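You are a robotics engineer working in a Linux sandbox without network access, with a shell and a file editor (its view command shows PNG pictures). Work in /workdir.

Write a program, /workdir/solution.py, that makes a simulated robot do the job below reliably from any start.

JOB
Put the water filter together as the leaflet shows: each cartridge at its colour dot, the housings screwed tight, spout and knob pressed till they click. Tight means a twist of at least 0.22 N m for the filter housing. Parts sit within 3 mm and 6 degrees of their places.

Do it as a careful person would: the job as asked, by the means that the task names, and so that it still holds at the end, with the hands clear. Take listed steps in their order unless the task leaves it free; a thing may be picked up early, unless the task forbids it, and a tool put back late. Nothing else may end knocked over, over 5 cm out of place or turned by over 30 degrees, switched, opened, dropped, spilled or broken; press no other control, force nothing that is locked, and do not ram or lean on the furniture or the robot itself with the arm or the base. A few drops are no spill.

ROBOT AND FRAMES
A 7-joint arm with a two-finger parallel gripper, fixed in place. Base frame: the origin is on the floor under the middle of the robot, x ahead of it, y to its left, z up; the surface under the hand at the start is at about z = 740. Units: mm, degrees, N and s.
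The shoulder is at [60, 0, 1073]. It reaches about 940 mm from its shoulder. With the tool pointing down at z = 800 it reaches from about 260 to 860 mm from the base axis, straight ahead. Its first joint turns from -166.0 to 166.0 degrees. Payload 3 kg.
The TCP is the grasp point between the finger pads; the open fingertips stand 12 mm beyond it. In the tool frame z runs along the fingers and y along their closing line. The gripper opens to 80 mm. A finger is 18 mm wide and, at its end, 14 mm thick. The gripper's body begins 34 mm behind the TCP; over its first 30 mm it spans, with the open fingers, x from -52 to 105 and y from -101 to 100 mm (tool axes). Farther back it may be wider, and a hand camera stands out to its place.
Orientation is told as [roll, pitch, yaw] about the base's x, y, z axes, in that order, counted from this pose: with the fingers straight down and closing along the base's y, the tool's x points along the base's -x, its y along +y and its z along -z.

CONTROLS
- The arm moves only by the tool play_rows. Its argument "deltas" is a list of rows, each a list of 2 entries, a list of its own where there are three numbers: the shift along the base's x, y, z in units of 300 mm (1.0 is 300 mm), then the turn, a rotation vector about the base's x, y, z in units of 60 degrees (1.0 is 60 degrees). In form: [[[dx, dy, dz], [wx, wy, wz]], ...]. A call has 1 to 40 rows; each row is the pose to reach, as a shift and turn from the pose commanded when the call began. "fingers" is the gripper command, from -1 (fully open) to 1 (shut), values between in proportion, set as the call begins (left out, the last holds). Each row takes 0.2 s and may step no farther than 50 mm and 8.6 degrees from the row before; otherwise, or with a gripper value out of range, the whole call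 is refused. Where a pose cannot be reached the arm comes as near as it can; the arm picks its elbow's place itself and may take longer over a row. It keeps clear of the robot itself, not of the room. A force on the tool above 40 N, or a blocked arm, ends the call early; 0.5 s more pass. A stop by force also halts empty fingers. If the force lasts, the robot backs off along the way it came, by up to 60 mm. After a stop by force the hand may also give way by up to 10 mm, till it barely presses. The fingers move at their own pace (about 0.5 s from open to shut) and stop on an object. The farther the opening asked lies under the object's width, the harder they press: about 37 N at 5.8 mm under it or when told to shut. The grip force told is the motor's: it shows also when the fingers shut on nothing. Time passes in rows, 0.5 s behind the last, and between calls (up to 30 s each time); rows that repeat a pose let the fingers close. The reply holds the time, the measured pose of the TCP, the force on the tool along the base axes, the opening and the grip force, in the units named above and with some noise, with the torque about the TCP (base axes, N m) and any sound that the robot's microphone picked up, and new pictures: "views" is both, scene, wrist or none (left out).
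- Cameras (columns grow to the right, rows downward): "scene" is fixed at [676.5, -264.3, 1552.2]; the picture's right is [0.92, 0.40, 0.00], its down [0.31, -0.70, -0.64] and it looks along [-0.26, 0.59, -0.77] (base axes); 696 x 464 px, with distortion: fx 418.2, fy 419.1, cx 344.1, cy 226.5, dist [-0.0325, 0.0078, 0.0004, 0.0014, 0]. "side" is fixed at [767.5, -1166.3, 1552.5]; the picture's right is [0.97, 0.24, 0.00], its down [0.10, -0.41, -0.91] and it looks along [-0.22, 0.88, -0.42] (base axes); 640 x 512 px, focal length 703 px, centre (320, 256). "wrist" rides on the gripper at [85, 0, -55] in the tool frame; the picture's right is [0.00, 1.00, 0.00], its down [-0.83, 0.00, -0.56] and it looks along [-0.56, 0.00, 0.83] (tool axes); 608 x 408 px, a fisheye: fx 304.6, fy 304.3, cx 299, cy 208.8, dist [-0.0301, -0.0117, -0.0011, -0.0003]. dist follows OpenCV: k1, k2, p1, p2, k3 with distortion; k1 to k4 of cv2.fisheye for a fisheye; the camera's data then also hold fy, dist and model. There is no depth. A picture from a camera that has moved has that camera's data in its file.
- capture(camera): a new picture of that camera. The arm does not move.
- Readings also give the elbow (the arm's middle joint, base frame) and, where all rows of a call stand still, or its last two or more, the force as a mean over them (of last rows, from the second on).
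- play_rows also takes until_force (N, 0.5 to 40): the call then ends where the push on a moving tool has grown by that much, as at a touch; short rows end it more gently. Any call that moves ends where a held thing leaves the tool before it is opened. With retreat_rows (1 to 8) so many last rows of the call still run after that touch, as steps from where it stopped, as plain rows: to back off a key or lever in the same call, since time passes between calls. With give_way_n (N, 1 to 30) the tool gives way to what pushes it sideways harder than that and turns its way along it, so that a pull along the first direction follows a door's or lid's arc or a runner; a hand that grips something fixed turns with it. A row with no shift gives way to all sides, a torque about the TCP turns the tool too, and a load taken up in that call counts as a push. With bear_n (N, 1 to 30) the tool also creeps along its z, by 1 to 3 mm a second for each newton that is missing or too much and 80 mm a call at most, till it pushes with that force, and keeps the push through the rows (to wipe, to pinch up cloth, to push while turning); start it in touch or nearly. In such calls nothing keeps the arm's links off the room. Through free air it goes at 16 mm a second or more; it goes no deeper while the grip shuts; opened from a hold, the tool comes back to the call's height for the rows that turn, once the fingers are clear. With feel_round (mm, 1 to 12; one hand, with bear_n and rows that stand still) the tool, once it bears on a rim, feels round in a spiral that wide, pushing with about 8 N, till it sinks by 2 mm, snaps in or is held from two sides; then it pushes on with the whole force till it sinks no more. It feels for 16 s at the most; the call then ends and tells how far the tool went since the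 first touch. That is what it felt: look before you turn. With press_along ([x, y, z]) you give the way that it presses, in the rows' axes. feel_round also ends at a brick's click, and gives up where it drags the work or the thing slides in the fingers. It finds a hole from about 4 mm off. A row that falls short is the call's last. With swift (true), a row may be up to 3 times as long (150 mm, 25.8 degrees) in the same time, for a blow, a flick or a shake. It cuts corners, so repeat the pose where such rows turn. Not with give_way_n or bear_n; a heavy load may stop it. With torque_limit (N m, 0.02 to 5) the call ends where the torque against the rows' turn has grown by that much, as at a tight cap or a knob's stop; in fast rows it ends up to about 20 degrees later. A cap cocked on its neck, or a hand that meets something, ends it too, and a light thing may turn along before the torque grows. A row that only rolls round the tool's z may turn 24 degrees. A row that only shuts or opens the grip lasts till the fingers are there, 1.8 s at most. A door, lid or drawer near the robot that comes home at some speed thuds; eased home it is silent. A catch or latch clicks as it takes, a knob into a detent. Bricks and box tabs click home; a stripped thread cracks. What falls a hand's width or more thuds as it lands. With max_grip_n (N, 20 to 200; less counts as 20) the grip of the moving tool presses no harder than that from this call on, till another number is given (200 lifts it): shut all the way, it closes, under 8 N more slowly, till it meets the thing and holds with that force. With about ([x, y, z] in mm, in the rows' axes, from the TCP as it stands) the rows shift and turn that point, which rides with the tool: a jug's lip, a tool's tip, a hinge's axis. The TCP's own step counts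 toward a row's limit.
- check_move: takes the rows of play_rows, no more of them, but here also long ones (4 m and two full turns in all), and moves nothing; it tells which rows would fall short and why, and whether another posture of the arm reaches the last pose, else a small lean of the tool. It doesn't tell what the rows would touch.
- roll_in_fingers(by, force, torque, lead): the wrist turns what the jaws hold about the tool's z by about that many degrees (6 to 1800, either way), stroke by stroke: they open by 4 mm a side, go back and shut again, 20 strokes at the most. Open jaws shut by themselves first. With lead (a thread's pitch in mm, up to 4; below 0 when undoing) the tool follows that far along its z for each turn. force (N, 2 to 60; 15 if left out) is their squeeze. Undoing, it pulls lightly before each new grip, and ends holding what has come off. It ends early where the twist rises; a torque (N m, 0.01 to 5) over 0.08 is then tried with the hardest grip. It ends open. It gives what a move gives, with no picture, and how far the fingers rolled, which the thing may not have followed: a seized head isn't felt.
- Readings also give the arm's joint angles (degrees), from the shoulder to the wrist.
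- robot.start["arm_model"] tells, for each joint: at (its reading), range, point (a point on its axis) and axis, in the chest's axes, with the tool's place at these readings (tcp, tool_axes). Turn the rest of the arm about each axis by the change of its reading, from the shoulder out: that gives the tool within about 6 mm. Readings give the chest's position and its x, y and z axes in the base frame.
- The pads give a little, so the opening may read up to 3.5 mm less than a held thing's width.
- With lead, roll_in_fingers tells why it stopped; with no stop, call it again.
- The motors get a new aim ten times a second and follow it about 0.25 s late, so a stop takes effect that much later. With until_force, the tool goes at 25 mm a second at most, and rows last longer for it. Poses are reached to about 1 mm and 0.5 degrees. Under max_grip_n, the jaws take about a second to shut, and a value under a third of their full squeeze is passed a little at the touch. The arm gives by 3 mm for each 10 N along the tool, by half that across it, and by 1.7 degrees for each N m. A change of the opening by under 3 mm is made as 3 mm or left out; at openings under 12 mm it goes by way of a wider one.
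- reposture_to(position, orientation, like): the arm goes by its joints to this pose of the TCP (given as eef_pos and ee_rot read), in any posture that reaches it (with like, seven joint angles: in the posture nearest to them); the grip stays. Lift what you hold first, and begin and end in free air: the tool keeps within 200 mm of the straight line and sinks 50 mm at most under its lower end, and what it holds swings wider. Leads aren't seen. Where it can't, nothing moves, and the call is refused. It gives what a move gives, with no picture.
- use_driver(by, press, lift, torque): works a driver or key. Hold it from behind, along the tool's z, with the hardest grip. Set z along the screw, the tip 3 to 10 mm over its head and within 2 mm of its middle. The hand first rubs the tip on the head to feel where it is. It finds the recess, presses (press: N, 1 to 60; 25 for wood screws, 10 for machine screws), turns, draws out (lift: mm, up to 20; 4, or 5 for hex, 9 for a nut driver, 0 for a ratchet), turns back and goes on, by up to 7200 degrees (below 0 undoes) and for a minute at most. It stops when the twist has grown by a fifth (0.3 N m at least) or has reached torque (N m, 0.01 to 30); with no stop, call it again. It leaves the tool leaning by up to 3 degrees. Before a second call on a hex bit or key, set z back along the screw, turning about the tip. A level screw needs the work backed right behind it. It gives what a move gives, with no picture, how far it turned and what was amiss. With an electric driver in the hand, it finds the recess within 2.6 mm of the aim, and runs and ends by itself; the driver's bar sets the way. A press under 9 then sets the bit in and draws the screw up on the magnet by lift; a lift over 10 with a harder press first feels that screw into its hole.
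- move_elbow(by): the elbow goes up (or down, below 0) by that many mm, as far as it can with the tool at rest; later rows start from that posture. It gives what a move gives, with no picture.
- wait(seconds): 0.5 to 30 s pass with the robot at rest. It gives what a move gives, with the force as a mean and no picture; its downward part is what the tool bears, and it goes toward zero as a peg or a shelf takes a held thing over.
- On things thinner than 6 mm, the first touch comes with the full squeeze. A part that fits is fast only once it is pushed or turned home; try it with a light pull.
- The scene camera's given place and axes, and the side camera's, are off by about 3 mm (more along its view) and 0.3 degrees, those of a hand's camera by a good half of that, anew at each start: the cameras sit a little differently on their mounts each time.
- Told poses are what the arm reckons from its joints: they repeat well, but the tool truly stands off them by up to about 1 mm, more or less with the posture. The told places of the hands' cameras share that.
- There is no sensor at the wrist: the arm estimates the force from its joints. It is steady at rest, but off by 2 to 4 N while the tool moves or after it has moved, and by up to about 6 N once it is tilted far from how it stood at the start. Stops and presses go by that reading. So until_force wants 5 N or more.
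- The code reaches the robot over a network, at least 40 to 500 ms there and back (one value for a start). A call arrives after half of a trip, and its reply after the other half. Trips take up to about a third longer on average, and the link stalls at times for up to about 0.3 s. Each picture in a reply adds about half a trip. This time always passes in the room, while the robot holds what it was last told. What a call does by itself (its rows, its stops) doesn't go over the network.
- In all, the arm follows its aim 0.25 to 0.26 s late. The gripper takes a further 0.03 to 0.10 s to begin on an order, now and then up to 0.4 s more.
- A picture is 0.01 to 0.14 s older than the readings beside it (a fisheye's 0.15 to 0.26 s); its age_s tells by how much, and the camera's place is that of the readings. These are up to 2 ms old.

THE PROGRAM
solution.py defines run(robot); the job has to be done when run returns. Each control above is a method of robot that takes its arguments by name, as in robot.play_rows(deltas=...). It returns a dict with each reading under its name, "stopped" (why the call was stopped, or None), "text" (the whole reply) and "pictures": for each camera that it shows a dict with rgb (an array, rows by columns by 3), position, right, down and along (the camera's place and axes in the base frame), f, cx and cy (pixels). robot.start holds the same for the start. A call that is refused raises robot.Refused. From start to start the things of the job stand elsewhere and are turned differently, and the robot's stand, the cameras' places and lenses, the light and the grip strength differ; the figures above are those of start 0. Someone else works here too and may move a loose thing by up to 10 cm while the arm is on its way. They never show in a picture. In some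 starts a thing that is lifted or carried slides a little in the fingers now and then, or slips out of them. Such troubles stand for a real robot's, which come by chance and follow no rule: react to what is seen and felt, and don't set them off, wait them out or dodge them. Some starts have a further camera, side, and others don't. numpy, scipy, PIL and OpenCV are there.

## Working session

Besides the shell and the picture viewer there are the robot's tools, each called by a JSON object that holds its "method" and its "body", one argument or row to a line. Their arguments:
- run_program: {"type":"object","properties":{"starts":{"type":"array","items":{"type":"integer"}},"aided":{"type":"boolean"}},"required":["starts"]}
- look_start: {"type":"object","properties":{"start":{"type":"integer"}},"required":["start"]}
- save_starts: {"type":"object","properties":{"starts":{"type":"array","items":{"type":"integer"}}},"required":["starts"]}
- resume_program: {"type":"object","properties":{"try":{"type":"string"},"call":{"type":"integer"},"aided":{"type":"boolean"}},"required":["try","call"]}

Start 0 reads:
time: 0.0
eef_pos: [255.9, 393.0, 1053.8]
ee_rot: [0.0, 0.0, 0.0]
ft_force: [0.0, 0.0, 0.0]
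moment: [0.0, 0.0, 0.0]
finger_gap: 80.0
grasp_force: 0.2
joint angles: [63.2, -17.5, 0.3, 140.2, 0.1, 57.3, 63.5]
elbow: [52.0, -14.2, 1399.0]
chest position: [-0.2, 0.2, 1072.9]
chest axes: [[1.0, -0.0002, 0.0], [0.0002, 1.0, 0.0], [0.0, 0.0, 1.0]]
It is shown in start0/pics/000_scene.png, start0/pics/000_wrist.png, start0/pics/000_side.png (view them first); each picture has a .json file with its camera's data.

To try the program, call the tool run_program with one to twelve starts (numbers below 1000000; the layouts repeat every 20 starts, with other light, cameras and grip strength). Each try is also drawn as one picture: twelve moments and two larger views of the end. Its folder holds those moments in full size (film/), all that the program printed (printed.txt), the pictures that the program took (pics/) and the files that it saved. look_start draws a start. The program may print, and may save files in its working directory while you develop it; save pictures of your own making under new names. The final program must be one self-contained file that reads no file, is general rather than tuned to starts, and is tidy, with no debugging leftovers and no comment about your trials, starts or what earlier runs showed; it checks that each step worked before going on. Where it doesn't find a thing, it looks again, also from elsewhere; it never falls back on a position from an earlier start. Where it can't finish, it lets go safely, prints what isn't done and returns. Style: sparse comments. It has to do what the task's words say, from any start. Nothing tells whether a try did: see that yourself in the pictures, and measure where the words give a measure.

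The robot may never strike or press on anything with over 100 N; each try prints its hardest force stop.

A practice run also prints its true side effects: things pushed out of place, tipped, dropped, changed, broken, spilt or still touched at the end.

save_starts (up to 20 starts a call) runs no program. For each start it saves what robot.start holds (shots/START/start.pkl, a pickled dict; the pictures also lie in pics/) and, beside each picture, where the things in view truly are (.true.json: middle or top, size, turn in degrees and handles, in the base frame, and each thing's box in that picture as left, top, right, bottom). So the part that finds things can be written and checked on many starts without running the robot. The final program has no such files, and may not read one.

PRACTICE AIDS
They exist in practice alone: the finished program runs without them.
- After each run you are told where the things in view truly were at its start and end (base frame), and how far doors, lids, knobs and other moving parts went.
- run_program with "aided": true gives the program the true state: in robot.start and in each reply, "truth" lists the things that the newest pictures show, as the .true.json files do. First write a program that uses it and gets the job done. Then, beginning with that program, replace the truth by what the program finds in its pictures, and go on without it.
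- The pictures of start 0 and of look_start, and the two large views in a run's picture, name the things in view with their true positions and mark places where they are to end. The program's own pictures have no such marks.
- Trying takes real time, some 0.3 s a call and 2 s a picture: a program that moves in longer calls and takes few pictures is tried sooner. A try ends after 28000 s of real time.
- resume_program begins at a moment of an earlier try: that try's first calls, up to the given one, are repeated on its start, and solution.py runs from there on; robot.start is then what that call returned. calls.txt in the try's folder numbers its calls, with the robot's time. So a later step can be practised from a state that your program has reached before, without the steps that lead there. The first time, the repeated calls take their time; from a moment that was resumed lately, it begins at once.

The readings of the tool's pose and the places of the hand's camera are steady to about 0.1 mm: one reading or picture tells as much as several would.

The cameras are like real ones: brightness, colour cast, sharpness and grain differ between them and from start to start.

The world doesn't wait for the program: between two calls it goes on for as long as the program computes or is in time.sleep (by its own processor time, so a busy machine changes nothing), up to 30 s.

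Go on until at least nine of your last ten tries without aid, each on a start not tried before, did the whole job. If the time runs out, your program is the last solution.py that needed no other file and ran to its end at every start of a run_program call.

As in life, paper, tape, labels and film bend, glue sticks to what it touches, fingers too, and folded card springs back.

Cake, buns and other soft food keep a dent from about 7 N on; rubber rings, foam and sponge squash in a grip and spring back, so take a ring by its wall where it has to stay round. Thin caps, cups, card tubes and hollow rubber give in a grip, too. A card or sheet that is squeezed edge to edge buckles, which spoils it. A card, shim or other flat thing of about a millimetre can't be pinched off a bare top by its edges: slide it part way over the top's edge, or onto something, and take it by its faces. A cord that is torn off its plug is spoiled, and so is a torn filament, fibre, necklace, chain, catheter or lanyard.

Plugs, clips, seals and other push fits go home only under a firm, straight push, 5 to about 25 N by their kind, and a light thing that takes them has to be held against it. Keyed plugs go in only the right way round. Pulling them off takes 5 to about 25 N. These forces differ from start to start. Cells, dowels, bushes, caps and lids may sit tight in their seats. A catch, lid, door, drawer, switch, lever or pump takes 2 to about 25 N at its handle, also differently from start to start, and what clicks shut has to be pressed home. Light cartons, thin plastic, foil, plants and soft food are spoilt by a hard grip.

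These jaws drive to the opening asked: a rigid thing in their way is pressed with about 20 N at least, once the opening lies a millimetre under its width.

```bash
cd /workdir; ls -laR . | head -50; cat start0/pics/*.json; nproc; free -g; python3 -V
```

```text
.:
total 16
drwxr-xr-x  4 agent agent 4096 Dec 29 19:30 .
drwxr-xr-x 22 root  root  4096 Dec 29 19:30 ..
drwxr-xr-x  2 agent agent 4096 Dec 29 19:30 pics
drwxr-xr-x  3 agent agent 4096 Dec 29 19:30 start0

./pics:
total 8
drwxr-xr-x 2 agent agent 4096 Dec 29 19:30 .
drwxr-xr-x 4 agent agent 4096 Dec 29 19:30 ..

./start0:
total 12
drwxr-xr-x 3 agent agent 4096 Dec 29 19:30 .
drwxr-xr-x 4 agent agent 4096 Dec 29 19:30 ..
drwxr-xr-x 2 agent agent 4096 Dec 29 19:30 pics

./start0/pics:
total 1296
drwxr-xr-x 2 agent agent   4096 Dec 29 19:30 .
drwxr-xr-x 3 agent agent   4096 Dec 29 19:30 ..
-rw-r--r-- 1 agent agent    274 Jan  1  1970 000_scene.json
-rw-r--r-- 1 agent agent 532594 Jan  1  1970 000_scene.png
-rw-r--r-- 1 agent agent    197 Jan  1  1970 000_side.json
-rw-r--r-- 1 agent agent 430907 Jan  1  1970 000_side.png
-rw-r--r-- 1 agent agent    272 Jan  1  1970 000_wrist.json
-rw-r--r-- 1 agent agent 333014 Jan  1  1970 000_wrist.png
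{"position": [676.5, -264.3, 1552.2], "right": [0.9162, 0.4006, 0.0], "down": [0.3067, -0.7016, -0.6432], "along": [-0.2577, 0.5893, -0.7657], "f": 418.2, "cx": 344.1, "cy": 226.5, "fy": 419.1, "dist": [-0.0325, 0.0078, 0.0004, 0.0014, 0], "model": "radial", "age_s": 0.039}{"position": [767.5, -1166.3, 1552.5], "right": [0.9714, 0.2374, 0.0], "down": [0.1002, -0.4101, -0.9065], "along": [-0.2152, 0.8806, -0.4222], "f": 703.4, "cx": 320.0, "cy": 256.0, "age_s": 0.039}{"position": [170.4, 392.7, 1108.3], "right": [0.0006, 1.0, -0.0005], "down": [0.827, -0.0003, 0.5622], "along": [0.5622, -0.0008, -0.827], "f": 304.6, "cx": 299.0, "cy": 208.8, "fy": 304.3, "dist": [-0.0301, -0.0117, -0.0011, -0.0003], "model": "fisheye", "age_s": 0.233}2
               total        used        free      shared  buff/cache   available
Mem:               3           0           3           0           0           3
Swap:              0           0           0
Python 3.13.15
```

View /workdir/start0/pics/000_scene.png

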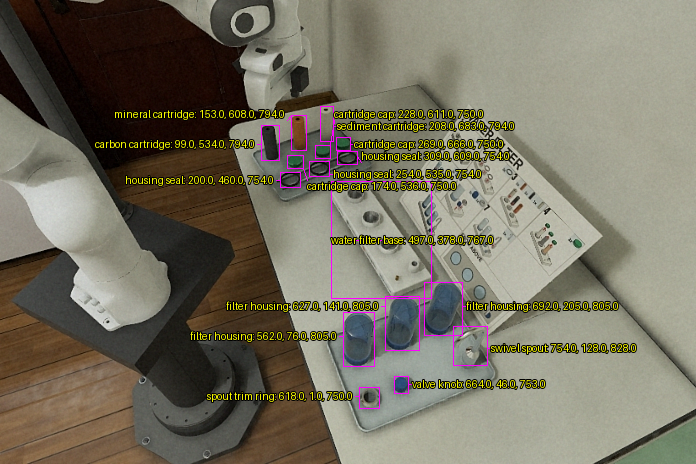

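View /workdir/start0/pics/000_wrist.png

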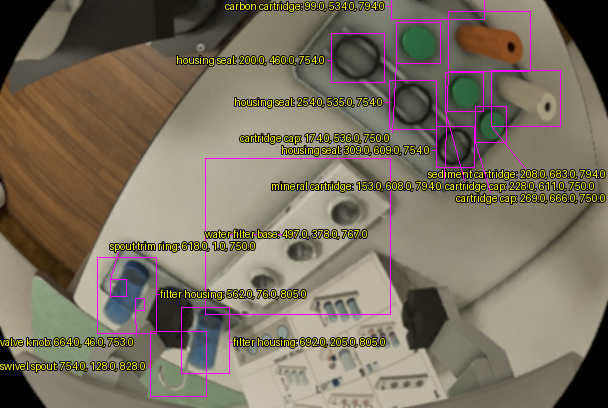

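View /workdir/start0/pics/000_side.png

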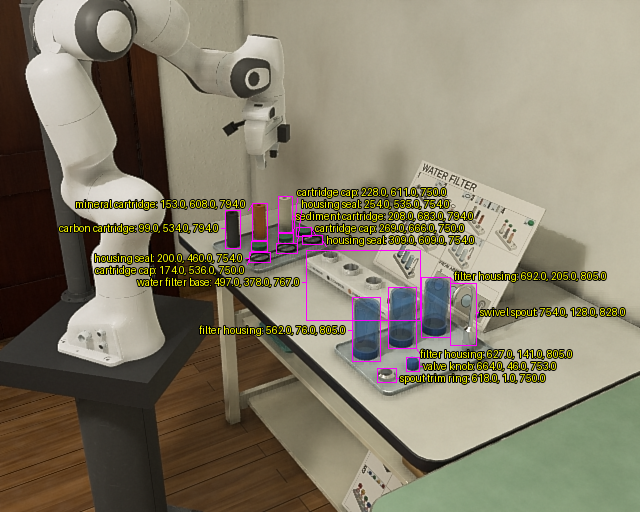

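{"method": "save_starts", "body": {
  "starts": [0,1,2,3,4,5,6,7,8,9,10,11,12,13,14,15,16,17,18,19]
}}

```text
shots/0: start.pkl, pics/000_scene.true.json, pics/000_wrist.true.json, pics/000_side.true.json
shots/1: start.pkl, pics/000_scene.true.json, pics/000_wrist.true.json, pics/000_side.true.json
shots/2: start.pkl, pics/000_scene.true.json, pics/000_wrist.true.json, pics/000_side.true.json
shots/3: start.pkl, pics/000_scene.true.json, pics/000_wrist.true.json, pics/000_side.true.json
shots/4: start.pkl, pics/000_scene.true.json, pics/000_wrist.true.json, pics/000_side.true.json
shots/5: start.pkl, pics/000_scene.true.json, pics/000_wrist.true.json, pics/000_side.true.json
shots/6: start.pkl, pics/000_scene.true.json, pics/000_wrist.true.json, pics/000_side.true.json
shots/7: start.pkl, pics/000_scene.true.json, pics/000_wrist.true.json, pics/000_side.true.json
shots/8: start.pkl, pics/000_scene.true.json, pics/000_wrist.true.json, pics/000_side.true.json
shots/9: start.pkl, pics/000_scene.true.json, pics/000_wrist.true.json, pics/000_side.true.json
shots/10: start.pkl, pics/000_scene.true.json, pics/000_wrist.true.json, pics/000_side.true.json
shots/11: start.pkl, pics/000_scene.true.json, pics/000_wrist.true.json, pics/000_side.true.json
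shots/12: start.pkl, pics/000_scene.true.json, pics/000_wrist.true.json, pics/000_side.true.json
shots/13: start.pkl, pics/000_scene.true.json, pics/000_wrist.true.json, pics/000_side.true.json
shots/14: start.pkl, pics/000_scene.true.json, pics/000_wrist.true.json, pics/000_side.true.json
shots/15: start.pkl, pics/000_scene.true.json, pics/000_wrist.true.json, pics/000_side.true.json
shots/16: start.pkl, pics/000_scene.true.json, pics/000_wrist.true.json, pics/000_side.true.json
shots/17: start.pkl, pics/000_scene.true.json, pics/000_wrist.true.json, pics/000_side.true.json
shots/18: start.pkl, pics/000_scene.true.json, pics/000_wrist.true.json, pics/000_side.true.json
shots/19: start.pkl, pics/000_scene.true.json, pics/000_wrist.true.json, pics/000_side.true.json
```

```bash
cd /workdir; ls -la shots/0 shots/0/pics; cat shots/0/pics/000_scene.true.json; python3 -c "
import pickle
s=pickle.load(open('shots/0/start.pkl','rb'))
for k,v in s.items():
    if k=='pictures':
        for c,p in v.items():
            print(c,{a:(b if a!='rgb' else b.shape) for a,b in p.items()})
    else: print(k,v)
"; pip list 2>/dev/null
```

```text
shots/0:
total 2652
drwxr-xr-x  3 agent agent    4096 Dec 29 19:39 .
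drwxr-xr-x 22 agent agent    4096 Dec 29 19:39 ..
drwxr-xr-x  2 agent agent    4096 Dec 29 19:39 pics
-rw-r--r--  1 agent agent 2699301 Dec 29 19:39 start.pkl

shots/0/pics:
total 1272
drwxr-xr-x 2 agent agent   4096 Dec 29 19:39 .
drwxr-xr-x 3 agent agent   4096 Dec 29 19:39 ..
-rw-r--r-- 1 agent agent    274 Jan  1  1970 000_scene.json
-rw-r--r-- 1 agent agent 535729 Jan  1  1970 000_scene.png
-rw-r--r-- 1 agent agent   2780 Jan  1  1970 000_scene.true.json
-rw-r--r-- 1 agent agent    197 Jan  1  1970 000_side.json
-rw-r--r-- 1 agent agent 421014 Jan  1  1970 000_side.png
-rw-r--r-- 1 agent agent   2780 Jan  1  1970 000_side.true.json
-rw-r--r-- 1 agent agent    272 Jan  1  1970 000_wrist.json
-rw-r--r-- 1 agent agent 309932 Jan  1  1970 000_wrist.png
-rw-r--r-- 1 agent agent   2740 Jan  1  1970 000_wrist.true.json
{"time_s": 0.0, "things": [{"name": "water filter base", "centre": [497.0, 378.0, 767.0], "size": [340.0, 116.0, 54.0], "yaw": -41.0, "tilt": 0, "foot_top_z": [740.0, 794.0], "box": [331, 181, 431, 298]}, {"name": "housing seal", "centre": [200.0, 460.0, 754.0], "size": [56.0, 56.0, 4.0], "yaw": 54.0, "tilt": 0, "foot_top_z": [752.0, 756.0], "box": [280, 172, 300, 187]}, {"name": "sediment cartridge", "centre": [208.0, 683.0, 794.0], "size": [37.0, 37.0, 100.0], "yaw": 54.0, "tilt": 0, "foot_top_z": [744.0, 844.0], "box": [320, 106, 333, 141]}, {"name": "cartridge cap", "centre": [174.0, 536.0, 750.0], "size": [44.0, 44.0, 12.0], "yaw": 54.0, "tilt": 0, "foot_top_z": [744.0, 756.0], "box": [287, 155, 303, 168]}, {"name": "housing seal", "centre": [254.0, 535.0, 754.0], "size": [56.0, 56.0, 4.0], "yaw": 54.0, "tilt": 0, "foot_top_z": [752.0, 756.0], "box": [309, 161, 329, 176]}, {"name": "carbon cartridge", "centre": [99.0, 534.0, 794.0], "size": [37.0, 37.0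, 100.0], "yaw": 54.0, "tilt": 0, "foot_top_z": [744.0, 844.0], "box": [261, 125, 279, 160]}, {"name": "cartridge cap", "centre": [228.0, 611.0, 750.0], "size": [44.0, 44.0, 12.0], "yaw": 54.0, "tilt": 0, "foot_top_z": [744.0, 756.0], "box": [315, 145, 330, 158]}, {"name": "housing seal", "centre": [309.0, 609.0, 754.0], "size": [56.0, 56.0, 4.0], "yaw": 54.0, "tilt": 0, "foot_top_z": [752.0, 756.0], "box": [337, 151, 357, 164]}, {"name": "mineral cartridge", "centre": [153.0, 608.0, 794.0], "size": [37.0, 37.0, 100.0], "yaw": 54.0, "tilt": 0, "foot_top_z": [744.0, 844.0], "box": [291, 115, 306, 150]}, {"name": "cartridge cap", "centre": [269.0, 666.0, 750.0], "size": [44.0, 44.0, 12.0], "yaw": 54.0, "tilt": 0, "foot_top_z": [744.0, 756.0], "box": [336, 137, 350, 150]}, {"name": "spout trim ring", "centre": [618.0, 1.0, 750.0], "size": [36.0, 36.0, 12.0], "yaw": 45.0, "tilt": 0, "foot_top_z": [744.0, 756.0], "box": [359, 387, 379, 408]}, {"name": "filter housing", "centre": [562.0, 76.0, 805.0], "size": [55.0, 55.0, 123.0], "yaw": 45.0, "tilt": 0, "foot_top_z": [744.0, 867.0], "box": [343, 312, 374, 366]}, {"name": "filter housing", "centre": [627.0, 141.0, 805.0], "size": [55.0, 55.0, 123.0], "yaw": 45.0, "tilt": 0, "foot_top_z": [744.0, 867.0], "box": [385, 296, 419, 350]}, {"name": "filter housing", "centre": [692.0, 205.0, 805.0], "size": [55.0, 55.0, 123.0], "yaw": 45.0, "tilt": 0, "foot_top_z": [744.0, 867.0], "box": [424, 282, 462, 335]}, {"name": "swivel spout", "centre": [754.0, 128.0, 828.0], "size": [26.0, 73.0, 164.0], "yaw": -45.0, "tilt": 0, "foot_top_z": [746.0, 910.0], "box": [453, 326, 487, 365]}, {"name": "valve knob", "centre": [664.0, 46.0, 753.0], "size": [26.0, 26.0, 19.0], "yaw": 45.0, "tilt": 0, "foot_top_z": [744.0, 763.0], "box": [394, 376, 408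, 393]}]}stopped None
text time: 0.0
eef_pos: [255.9, 393.0, 1053.8]
ee_rot: [0.0, 0.0, 0.0]
ft_force: [0.0, 0.0, 0.0]
moment: [0.0, 0.0, 0.0]
finger_gap: 80.0
grasp_force: 0.2
joint angles: [63.2, -17.5, 0.3, 140.2, 0.1, 57.3, 63.5]
elbow: [52.0, -14.2, 1399.0]
chest position: [-0.2, 0.2, 1072.9]
chest axes: [[1.0, -0.0002, 0.0], [0.0002, 1.0, 0.0], [0.0, 0.0, 1.0]]
time 0.0
eef_pos [255.9, 393.0, 1053.8]
ee_rot [0.0, 0.0, 0.0]
ft_force [0.0, 0.0, 0.0]
moment [0.0, 0.0, 0.0]
finger_gap 80.0
grasp_force 0.2
joint angles [63.2, -17.5, 0.3, 140.2, 0.1, 57.3, 63.5]
elbow [52.0, -14.2, 1399.0]
chest position [-0.2, 0.2, 1072.9]
chest axes [[1.0, -0.0002, 0.0], [0.0002, 1.0, 0.0], [0.0, 0.0, 1.0]]
scene {'position': array([ 676.5, -264.3, 1552.2]), 'right': array([0.9162, 0.4006, 0.    ]), 'down': array([ 0.3067, -0.7016, -0.6432]), 'along': array([-0.2577,  0.5893, -0.7657]), 'f': 418.2, 'cx': 344.1, 'cy': 226.5, 'fy': 419.1, 'dist': array([-0.0325,  0.0078,  0.0004,  0.0014,  0.    ]), 'model': 'radial', 'age_s': 0.039, 'rgb': (464, 696, 3)}
wrist {'position': array([ 170.4,  392.7, 1108.3]), 'right': array([ 6.e-04,  1.e+00, -5.e-04]), 'down': array([ 8.270e-01, -3.000e-04,  5.622e-01]), 'along': array([ 5.622e-01, -8.000e-04, -8.270e-01]), 'f': 304.6, 'cx': 299.0, 'cy': 208.8, 'fy': 304.3, 'dist': array([-0.0301, -0.0117, -0.0011, -0.0003]), 'model': 'fisheye', 'age_s': 0.233, 'rgb': (408, 608, 3)}
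side {'position': array([  767.5, -1166.3,  1552.5]), 'right': array([0.9714, 0.2374, 0.    ]), 'down': array([ 0.1002, -0.4101, -0.9065]), 'along': array([-0.2152,  0.8806, -0.4222]), 'f': 703.4, 'cx': 320.0, 'cy': 256.0, 'age_s': 0.039, 'rgb': (512, 640, 3)}
arm_model {'at': [63.18, -17.5, 0.33, 140.24, 0.12, 57.28, 63.45], 'range': [[-164.0, 164.0], [-99.0, 99.0], [-164.0, 164.0], [6.0, 174.0], [-164.0, 164.0], [-33.0, 179.0], [-209.0, 119.0]], 'point': [[60.0, 0.0, 0.0], [60.0, 0.0, 0.0], [17.1, -84.8, 301.4], [52.2, -14.4, 326.2], [216.5, 314.5, 187.9], [216.5, 314.5, 187.9], [255.9, 393.1, 80.8]], 'axis': [[0.0, 0.0, 1.0], [-0.8924, 0.4513, 0.0], [-0.1357, -0.2683, 0.9537], [-0.8948, 0.4464, -0.0017], [0.3763, 0.7522, -0.5409], [-0.8943, 0.4474, 0.0001], [-0.0002, -0.0004, -1.0]], 'slides': [False, False, False, False, False, False, False], 'tcp': [255.8, 393.1, -19.2], 'tool_axes': [[-1.0, 0.0005, 0.0002], [0.0005, 1.0, -0.0004], [-0.0002, -0.0004, -1.0]]}
```

```bash
cd /workdir; mkdir -p tmp; cat > tmp/mont.py <<'E'
import cv2,numpy as np,pickle
for cam in ['scene','wrist','side']:
  for g in range(0,20,6):
    ims=[]
    for i in range(g,min(g+6,20)):
        im=cv2.imread(f'shots/{i}/pics/000_{cam}.png')
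        im=cv2.resize(im,(696,464))
        cv2.putText(im,str(i),(10,30),0,1,(0,0,255),2)
        ims.append(im)
    while len(ims)<6: ims.append(ims[0]*0)
    cv2.imwrite(f'tmp/m_{cam}_{g}.jpg',np.vstack([np.hstack(ims[k:k+2]) for k in (0,2,4)]))
for i in range(20):
    s=pickle.load(open(f'shots/{i}/start.pkl','rb'))
    print(i,s['eef_pos'],s['ee_rot'],s['chest position'],s['joint angles'],{c:(p['rgb'].shape[:2],p['f'],p.get('model'),p['position'].tolist()) for c,p in s['pictures'].items()})
E
python3 tmp/mont.py
```

```text
0 [255.9, 393.0, 1053.8] [0.0, 0.0, 0.0] [-0.2, 0.2, 1072.9] [63.2, -17.5, 0.3, 140.2, 0.1, 57.3, 63.5] {'scene': ((464, 696), 418.2, 'radial', [676.5, -264.3, 1552.2]), 'wrist': ((408, 608), 304.6, 'fisheye', [170.4, 392.7, 1108.3]), 'side': ((512, 640), 703.4, None, [767.5, -1166.3, 1552.5])}
1 [390.9, 226.7, 1049.3] [0.0, 0.0, 0.0] [-0.0, 0.1, 1073.1] [34.3, -24.2, 0.1, 147.0, 0.0, 57.2, 34.4] {'scene': ((464, 696), 462.6, 'radial', [88.2, -776.7, 1414.3]), 'wrist': ((408, 608), 304.6, 'fisheye', [306.6, 226.0, 1103.6]), 'side': ((512, 640), 703.4, None, [184.8, -1614.9, 1539.8])}
2 [213.0, 327.2, 1051.7] [0.1, -0.1, 0.3] [0.1, -0.0, 1072.9] [65.2, -32.4, -0.2, 153.2, -0.2, 59.0, 64.8] {'scene': ((464, 696), 411.3, 'radial', [651.7, -199.8, 1625.0]), 'wrist': ((408, 608), 304.6, 'fisheye', [128.1, 326.1, 1105.6]), 'side': ((512, 640), 703.4, None, [900.0, -803.3, 1188.7])}
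3 [354.8, 432.7, 1039.1] [-0.1, 0.0, 0.0] [0.0, 0.1, 1073.1] [55.5, -2.1, 0.2, 126.0, 0.0, 56.2, 55.8] {'scene': ((464, 696), 496.2, 'radial', [508.0, -407.8, 1434.1]), 'wrist': ((408, 608), 304.6, 'fisheye', [268.5, 432.4, 1092.9]), 'side': ((512, 640), 703.4, None, [980.3, -761.4, 1123.6])}
4 [379.6, 302.8, 1093.3] [-0.1, 0.1, 0.4] [0.2, -0.1, 1073.0] [42.4, -19.5, 1.0, 136.1, 0.4, 63.5, 42.8] {'scene': ((464, 696), 609.9, 'radial', [688.7, -639.9, 1595.4]), 'wrist': ((408, 608), 304.6, 'fisheye', [294.5, 301.5, 1147.6]), 'side': ((512, 640), 703.4, None, [744.8, -1213.2, 1211.3])}
5 [94.4, 450.7, 1080.0] [0.0, 0.0, 0.0] [0.1, -0.0, 1073.0] [71.9, -17.3, 12.9, 135.5, 4.4, 61.4, 82.1] {'scene': ((464, 696), 436.3, 'radial', [681.8, -290.5, 1455.4]), 'wrist': ((408, 608), 304.6, 'fisheye', [8.6, 450.4, 1134.4]), 'side': ((512, 640), 703.4, None, [492.2, -853.4, 1167.5])}
6 [399.4, -195.8, 992.4] [0.0, 0.1, 0.0] [-0.0, -0.0, 1072.9] [2.2, -24.5, -32.8, 152.7, -17.2, 49.6, -16.9] {'scene': ((464, 696), 495.2, 'radial', [154.1, 497.0, 1590.0]), 'wrist': ((408, 608), 304.6, 'fisheye', [313.7, -195.5, 1047.0]), 'side': ((512, 640), 591.3, None, [38.2, -824.1, 1249.1])}
7 [104.0, 404.9, 1017.1] [0.0, 0.0, 0.0] [0.1, 0.1, 1073.1] [74.9, -20.7, 8.8, 148.8, 4.0, 51.7, 80.7] {'scene': ((464, 696), 463.7, 'radial', [424.8, -373.7, 1486.3]), 'wrist': ((408, 608), 304.6, 'fisheye', [18.2, 405.2, 1071.2]), 'side': ((512, 640), 703.4, None, [458.5, -1258.0, 1372.7])}
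8 [487.0, 214.7, 1068.8] [0.0, 0.0, 0.0] [-0.0, -0.0, 1073.0] [25.0, -11.6, 1.6, 132.0, 0.4, 59.7, 26.4] {'scene': ((464, 696), 526.4, 'radial', [-198.9, 344.2, 1566.2]), 'wrist': ((408, 608), 304.6, 'fisheye', [402.1, 215.5, 1123.3]), 'side': ((512, 640), 568.5, None, [885.6, -412.5, 1254.7])}
9 [431.3, 294.1, 988.5] [0.0, 0.0, 0.0] [-0.3, 0.0, 1072.9] [38.4, -6.2, 0.0, 139.0, 0.0, 47.2, 38.4] {'scene': ((464, 696), 473.3, 'radial', [587.0, -358.3, 1412.0]), 'wrist': ((408, 608), 304.6, 'fisheye', [347.0, 294.5, 1042.5]), 'side': ((512, 640), 703.4, None, [597.6, -1175.5, 1461.7])}
10 [391.2, 113.8, 1044.7] [0.0, 0.0, -0.2] [-0.0, 0.1, 1073.0] [25.3, -34.3, -6.2, 155.4, -4.1, 58.7, 22.5] {'scene': ((464, 696), 516.5, 'radial', [-239.1, 403.5, 1559.1]), 'wrist': ((408, 608), 304.6, 'fisheye', [306.1, 113.3, 1098.9]), 'side': ((512, 640), 630.6, None, [875.2, -351.0, 1065.5])}
11 [394.5, 376.1, 1034.4] [0.0, 0.0, 0.0] [0.1, 0.1, 1073.0] [47.9, -5.1, 0.4, 130.3, 0.0, 54.9, 48.3] {'scene': ((464, 696), 533.6, 'radial', [514.3, -390.3, 1452.1]), 'wrist': ((408, 608), 304.6, 'fisheye', [310.1, 375.6, 1088.6]), 'side': ((512, 640), 703.4, None, [663.1, -1225.9, 1419.6])}
12 [396.9, 155.3, 1045.2] [0.1, 0.2, -0.2] [-0.0, -0.0, 1073.1] [23.0, -29.7, 1.6, 152.1, 1.1, 57.8, 24.0] {'scene': ((464, 696), 519.3, 'radial', [510.7, -565.6, 1367.8]), 'wrist': ((408, 608), 304.6, 'fisheye', [311.7, 155.0, 1099.7]), 'side': ((512, 640), 703.4, None, [1187.9, -1126.3, 1513.2])}
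13 [478.0, 82.4, 1038.7] [0.0, 0.0, 0.1] [-0.0, -0.1, 1073.1] [10.8, -18.8, 0.4, 143.8, 0.2, 54.9, 10.9] {'scene': ((464, 696), 598.6, 'radial', [126.0, -780.2, 1931.4]), 'wrist': ((408, 608), 304.6, 'fisheye', [392.9, 81.3, 1092.9]), 'side': ((512, 640), 608.7, None, [-57.8, -799.0, 1226.1])}
14 [403.1, 301.9, 1074.0] [0.1, 0.0, 0.0] [0.0, 0.2, 1073.1] [39.8, -15.6, 1.4, 135.3, 0.5, 60.3, 41.0] {'scene': ((464, 696), 609.9, 'radial', [541.9, -595.8, 1659.3]), 'wrist': ((408, 608), 304.6, 'fisheye', [318.7, 301.6, 1128.2]), 'side': ((512, 640), 703.4, None, [795.8, -1151.7, 1307.2])}
15 [142.7, 349.5, 1004.6] [0.0, 0.0, -0.1] [0.1, -0.1, 1072.9] [75.4, -28.6, 1.3, 157.7, 0.8, 50.9, 76.2] {'scene': ((464, 696), 609.9, 'radial', [702.8, -702.5, 1597.1]), 'wrist': ((408, 608), 304.6, 'fisheye', [57.0, 349.3, 1058.6]), 'side': ((512, 640), 703.4, None, [665.2, -1290.8, 1247.0])}
16 [539.3, 60.9, 1051.7] [0.0, 0.0, 0.0] [0.1, 0.1, 1072.9] [7.1, -9.7, 0.1, 132.6, 0.0, 57.0, 7.2] {'scene': ((464, 696), 467.8, 'radial', [-315.8, 624.7, 1437.2]), 'wrist': ((408, 608), 304.6, 'fisheye', [453.5, 61.4, 1105.9]), 'side': ((512, 640), 703.4, None, [511.2, -839.2, 1223.8])}
17 [437.4, -76.5, 1037.4] [0.0, 0.0, 0.0] [0.1, 0.0, 1073.0] [-10.5, -26.4, -0.9, 150.7, -0.6, 55.6, -11.0] {'scene': ((464, 696), 451.9, 'radial', [99.0, -704.5, 1419.4]), 'wrist': ((408, 608), 304.6, 'fisheye', [351.7, -76.3, 1091.9]), 'side': ((512, 640), 703.4, None, [-17.9, -1496.5, 1504.1])}
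18 [470.7, -230.4, 1061.9] [0.1, 0.0, 0.0] [0.1, -0.1, 1073.1] [21.9, -19.0, -48.3, 133.5, -16.2, 60.4, -16.8] {'scene': ((464, 696), 554.8, 'radial', [6.0, 272.0, 1647.1]), 'wrist': ((408, 608), 304.6, 'fisheye', [386.5, -230.6, 1116.0]), 'side': ((512, 640), 685.2, None, [-133.2, -797.0, 1100.2])}
19 [396.2, 107.3, 1075.5] [0.0, 0.0, 0.0] [-0.1, -0.1, 1073.2] [18.4, -35.4, -0.6, 151.7, -0.4, 63.7, 18.1] {'scene': ((464, 696), 609.9, 'radial', [-153.4, -667.2, 1940.2]), 'wrist': ((408, 608), 304.6, 'fisheye', [310.7, 107.0, 1129.5]), 'side': ((512, 640), 703.4, None, [-199.9, -1231.1, 1202.3])}
```

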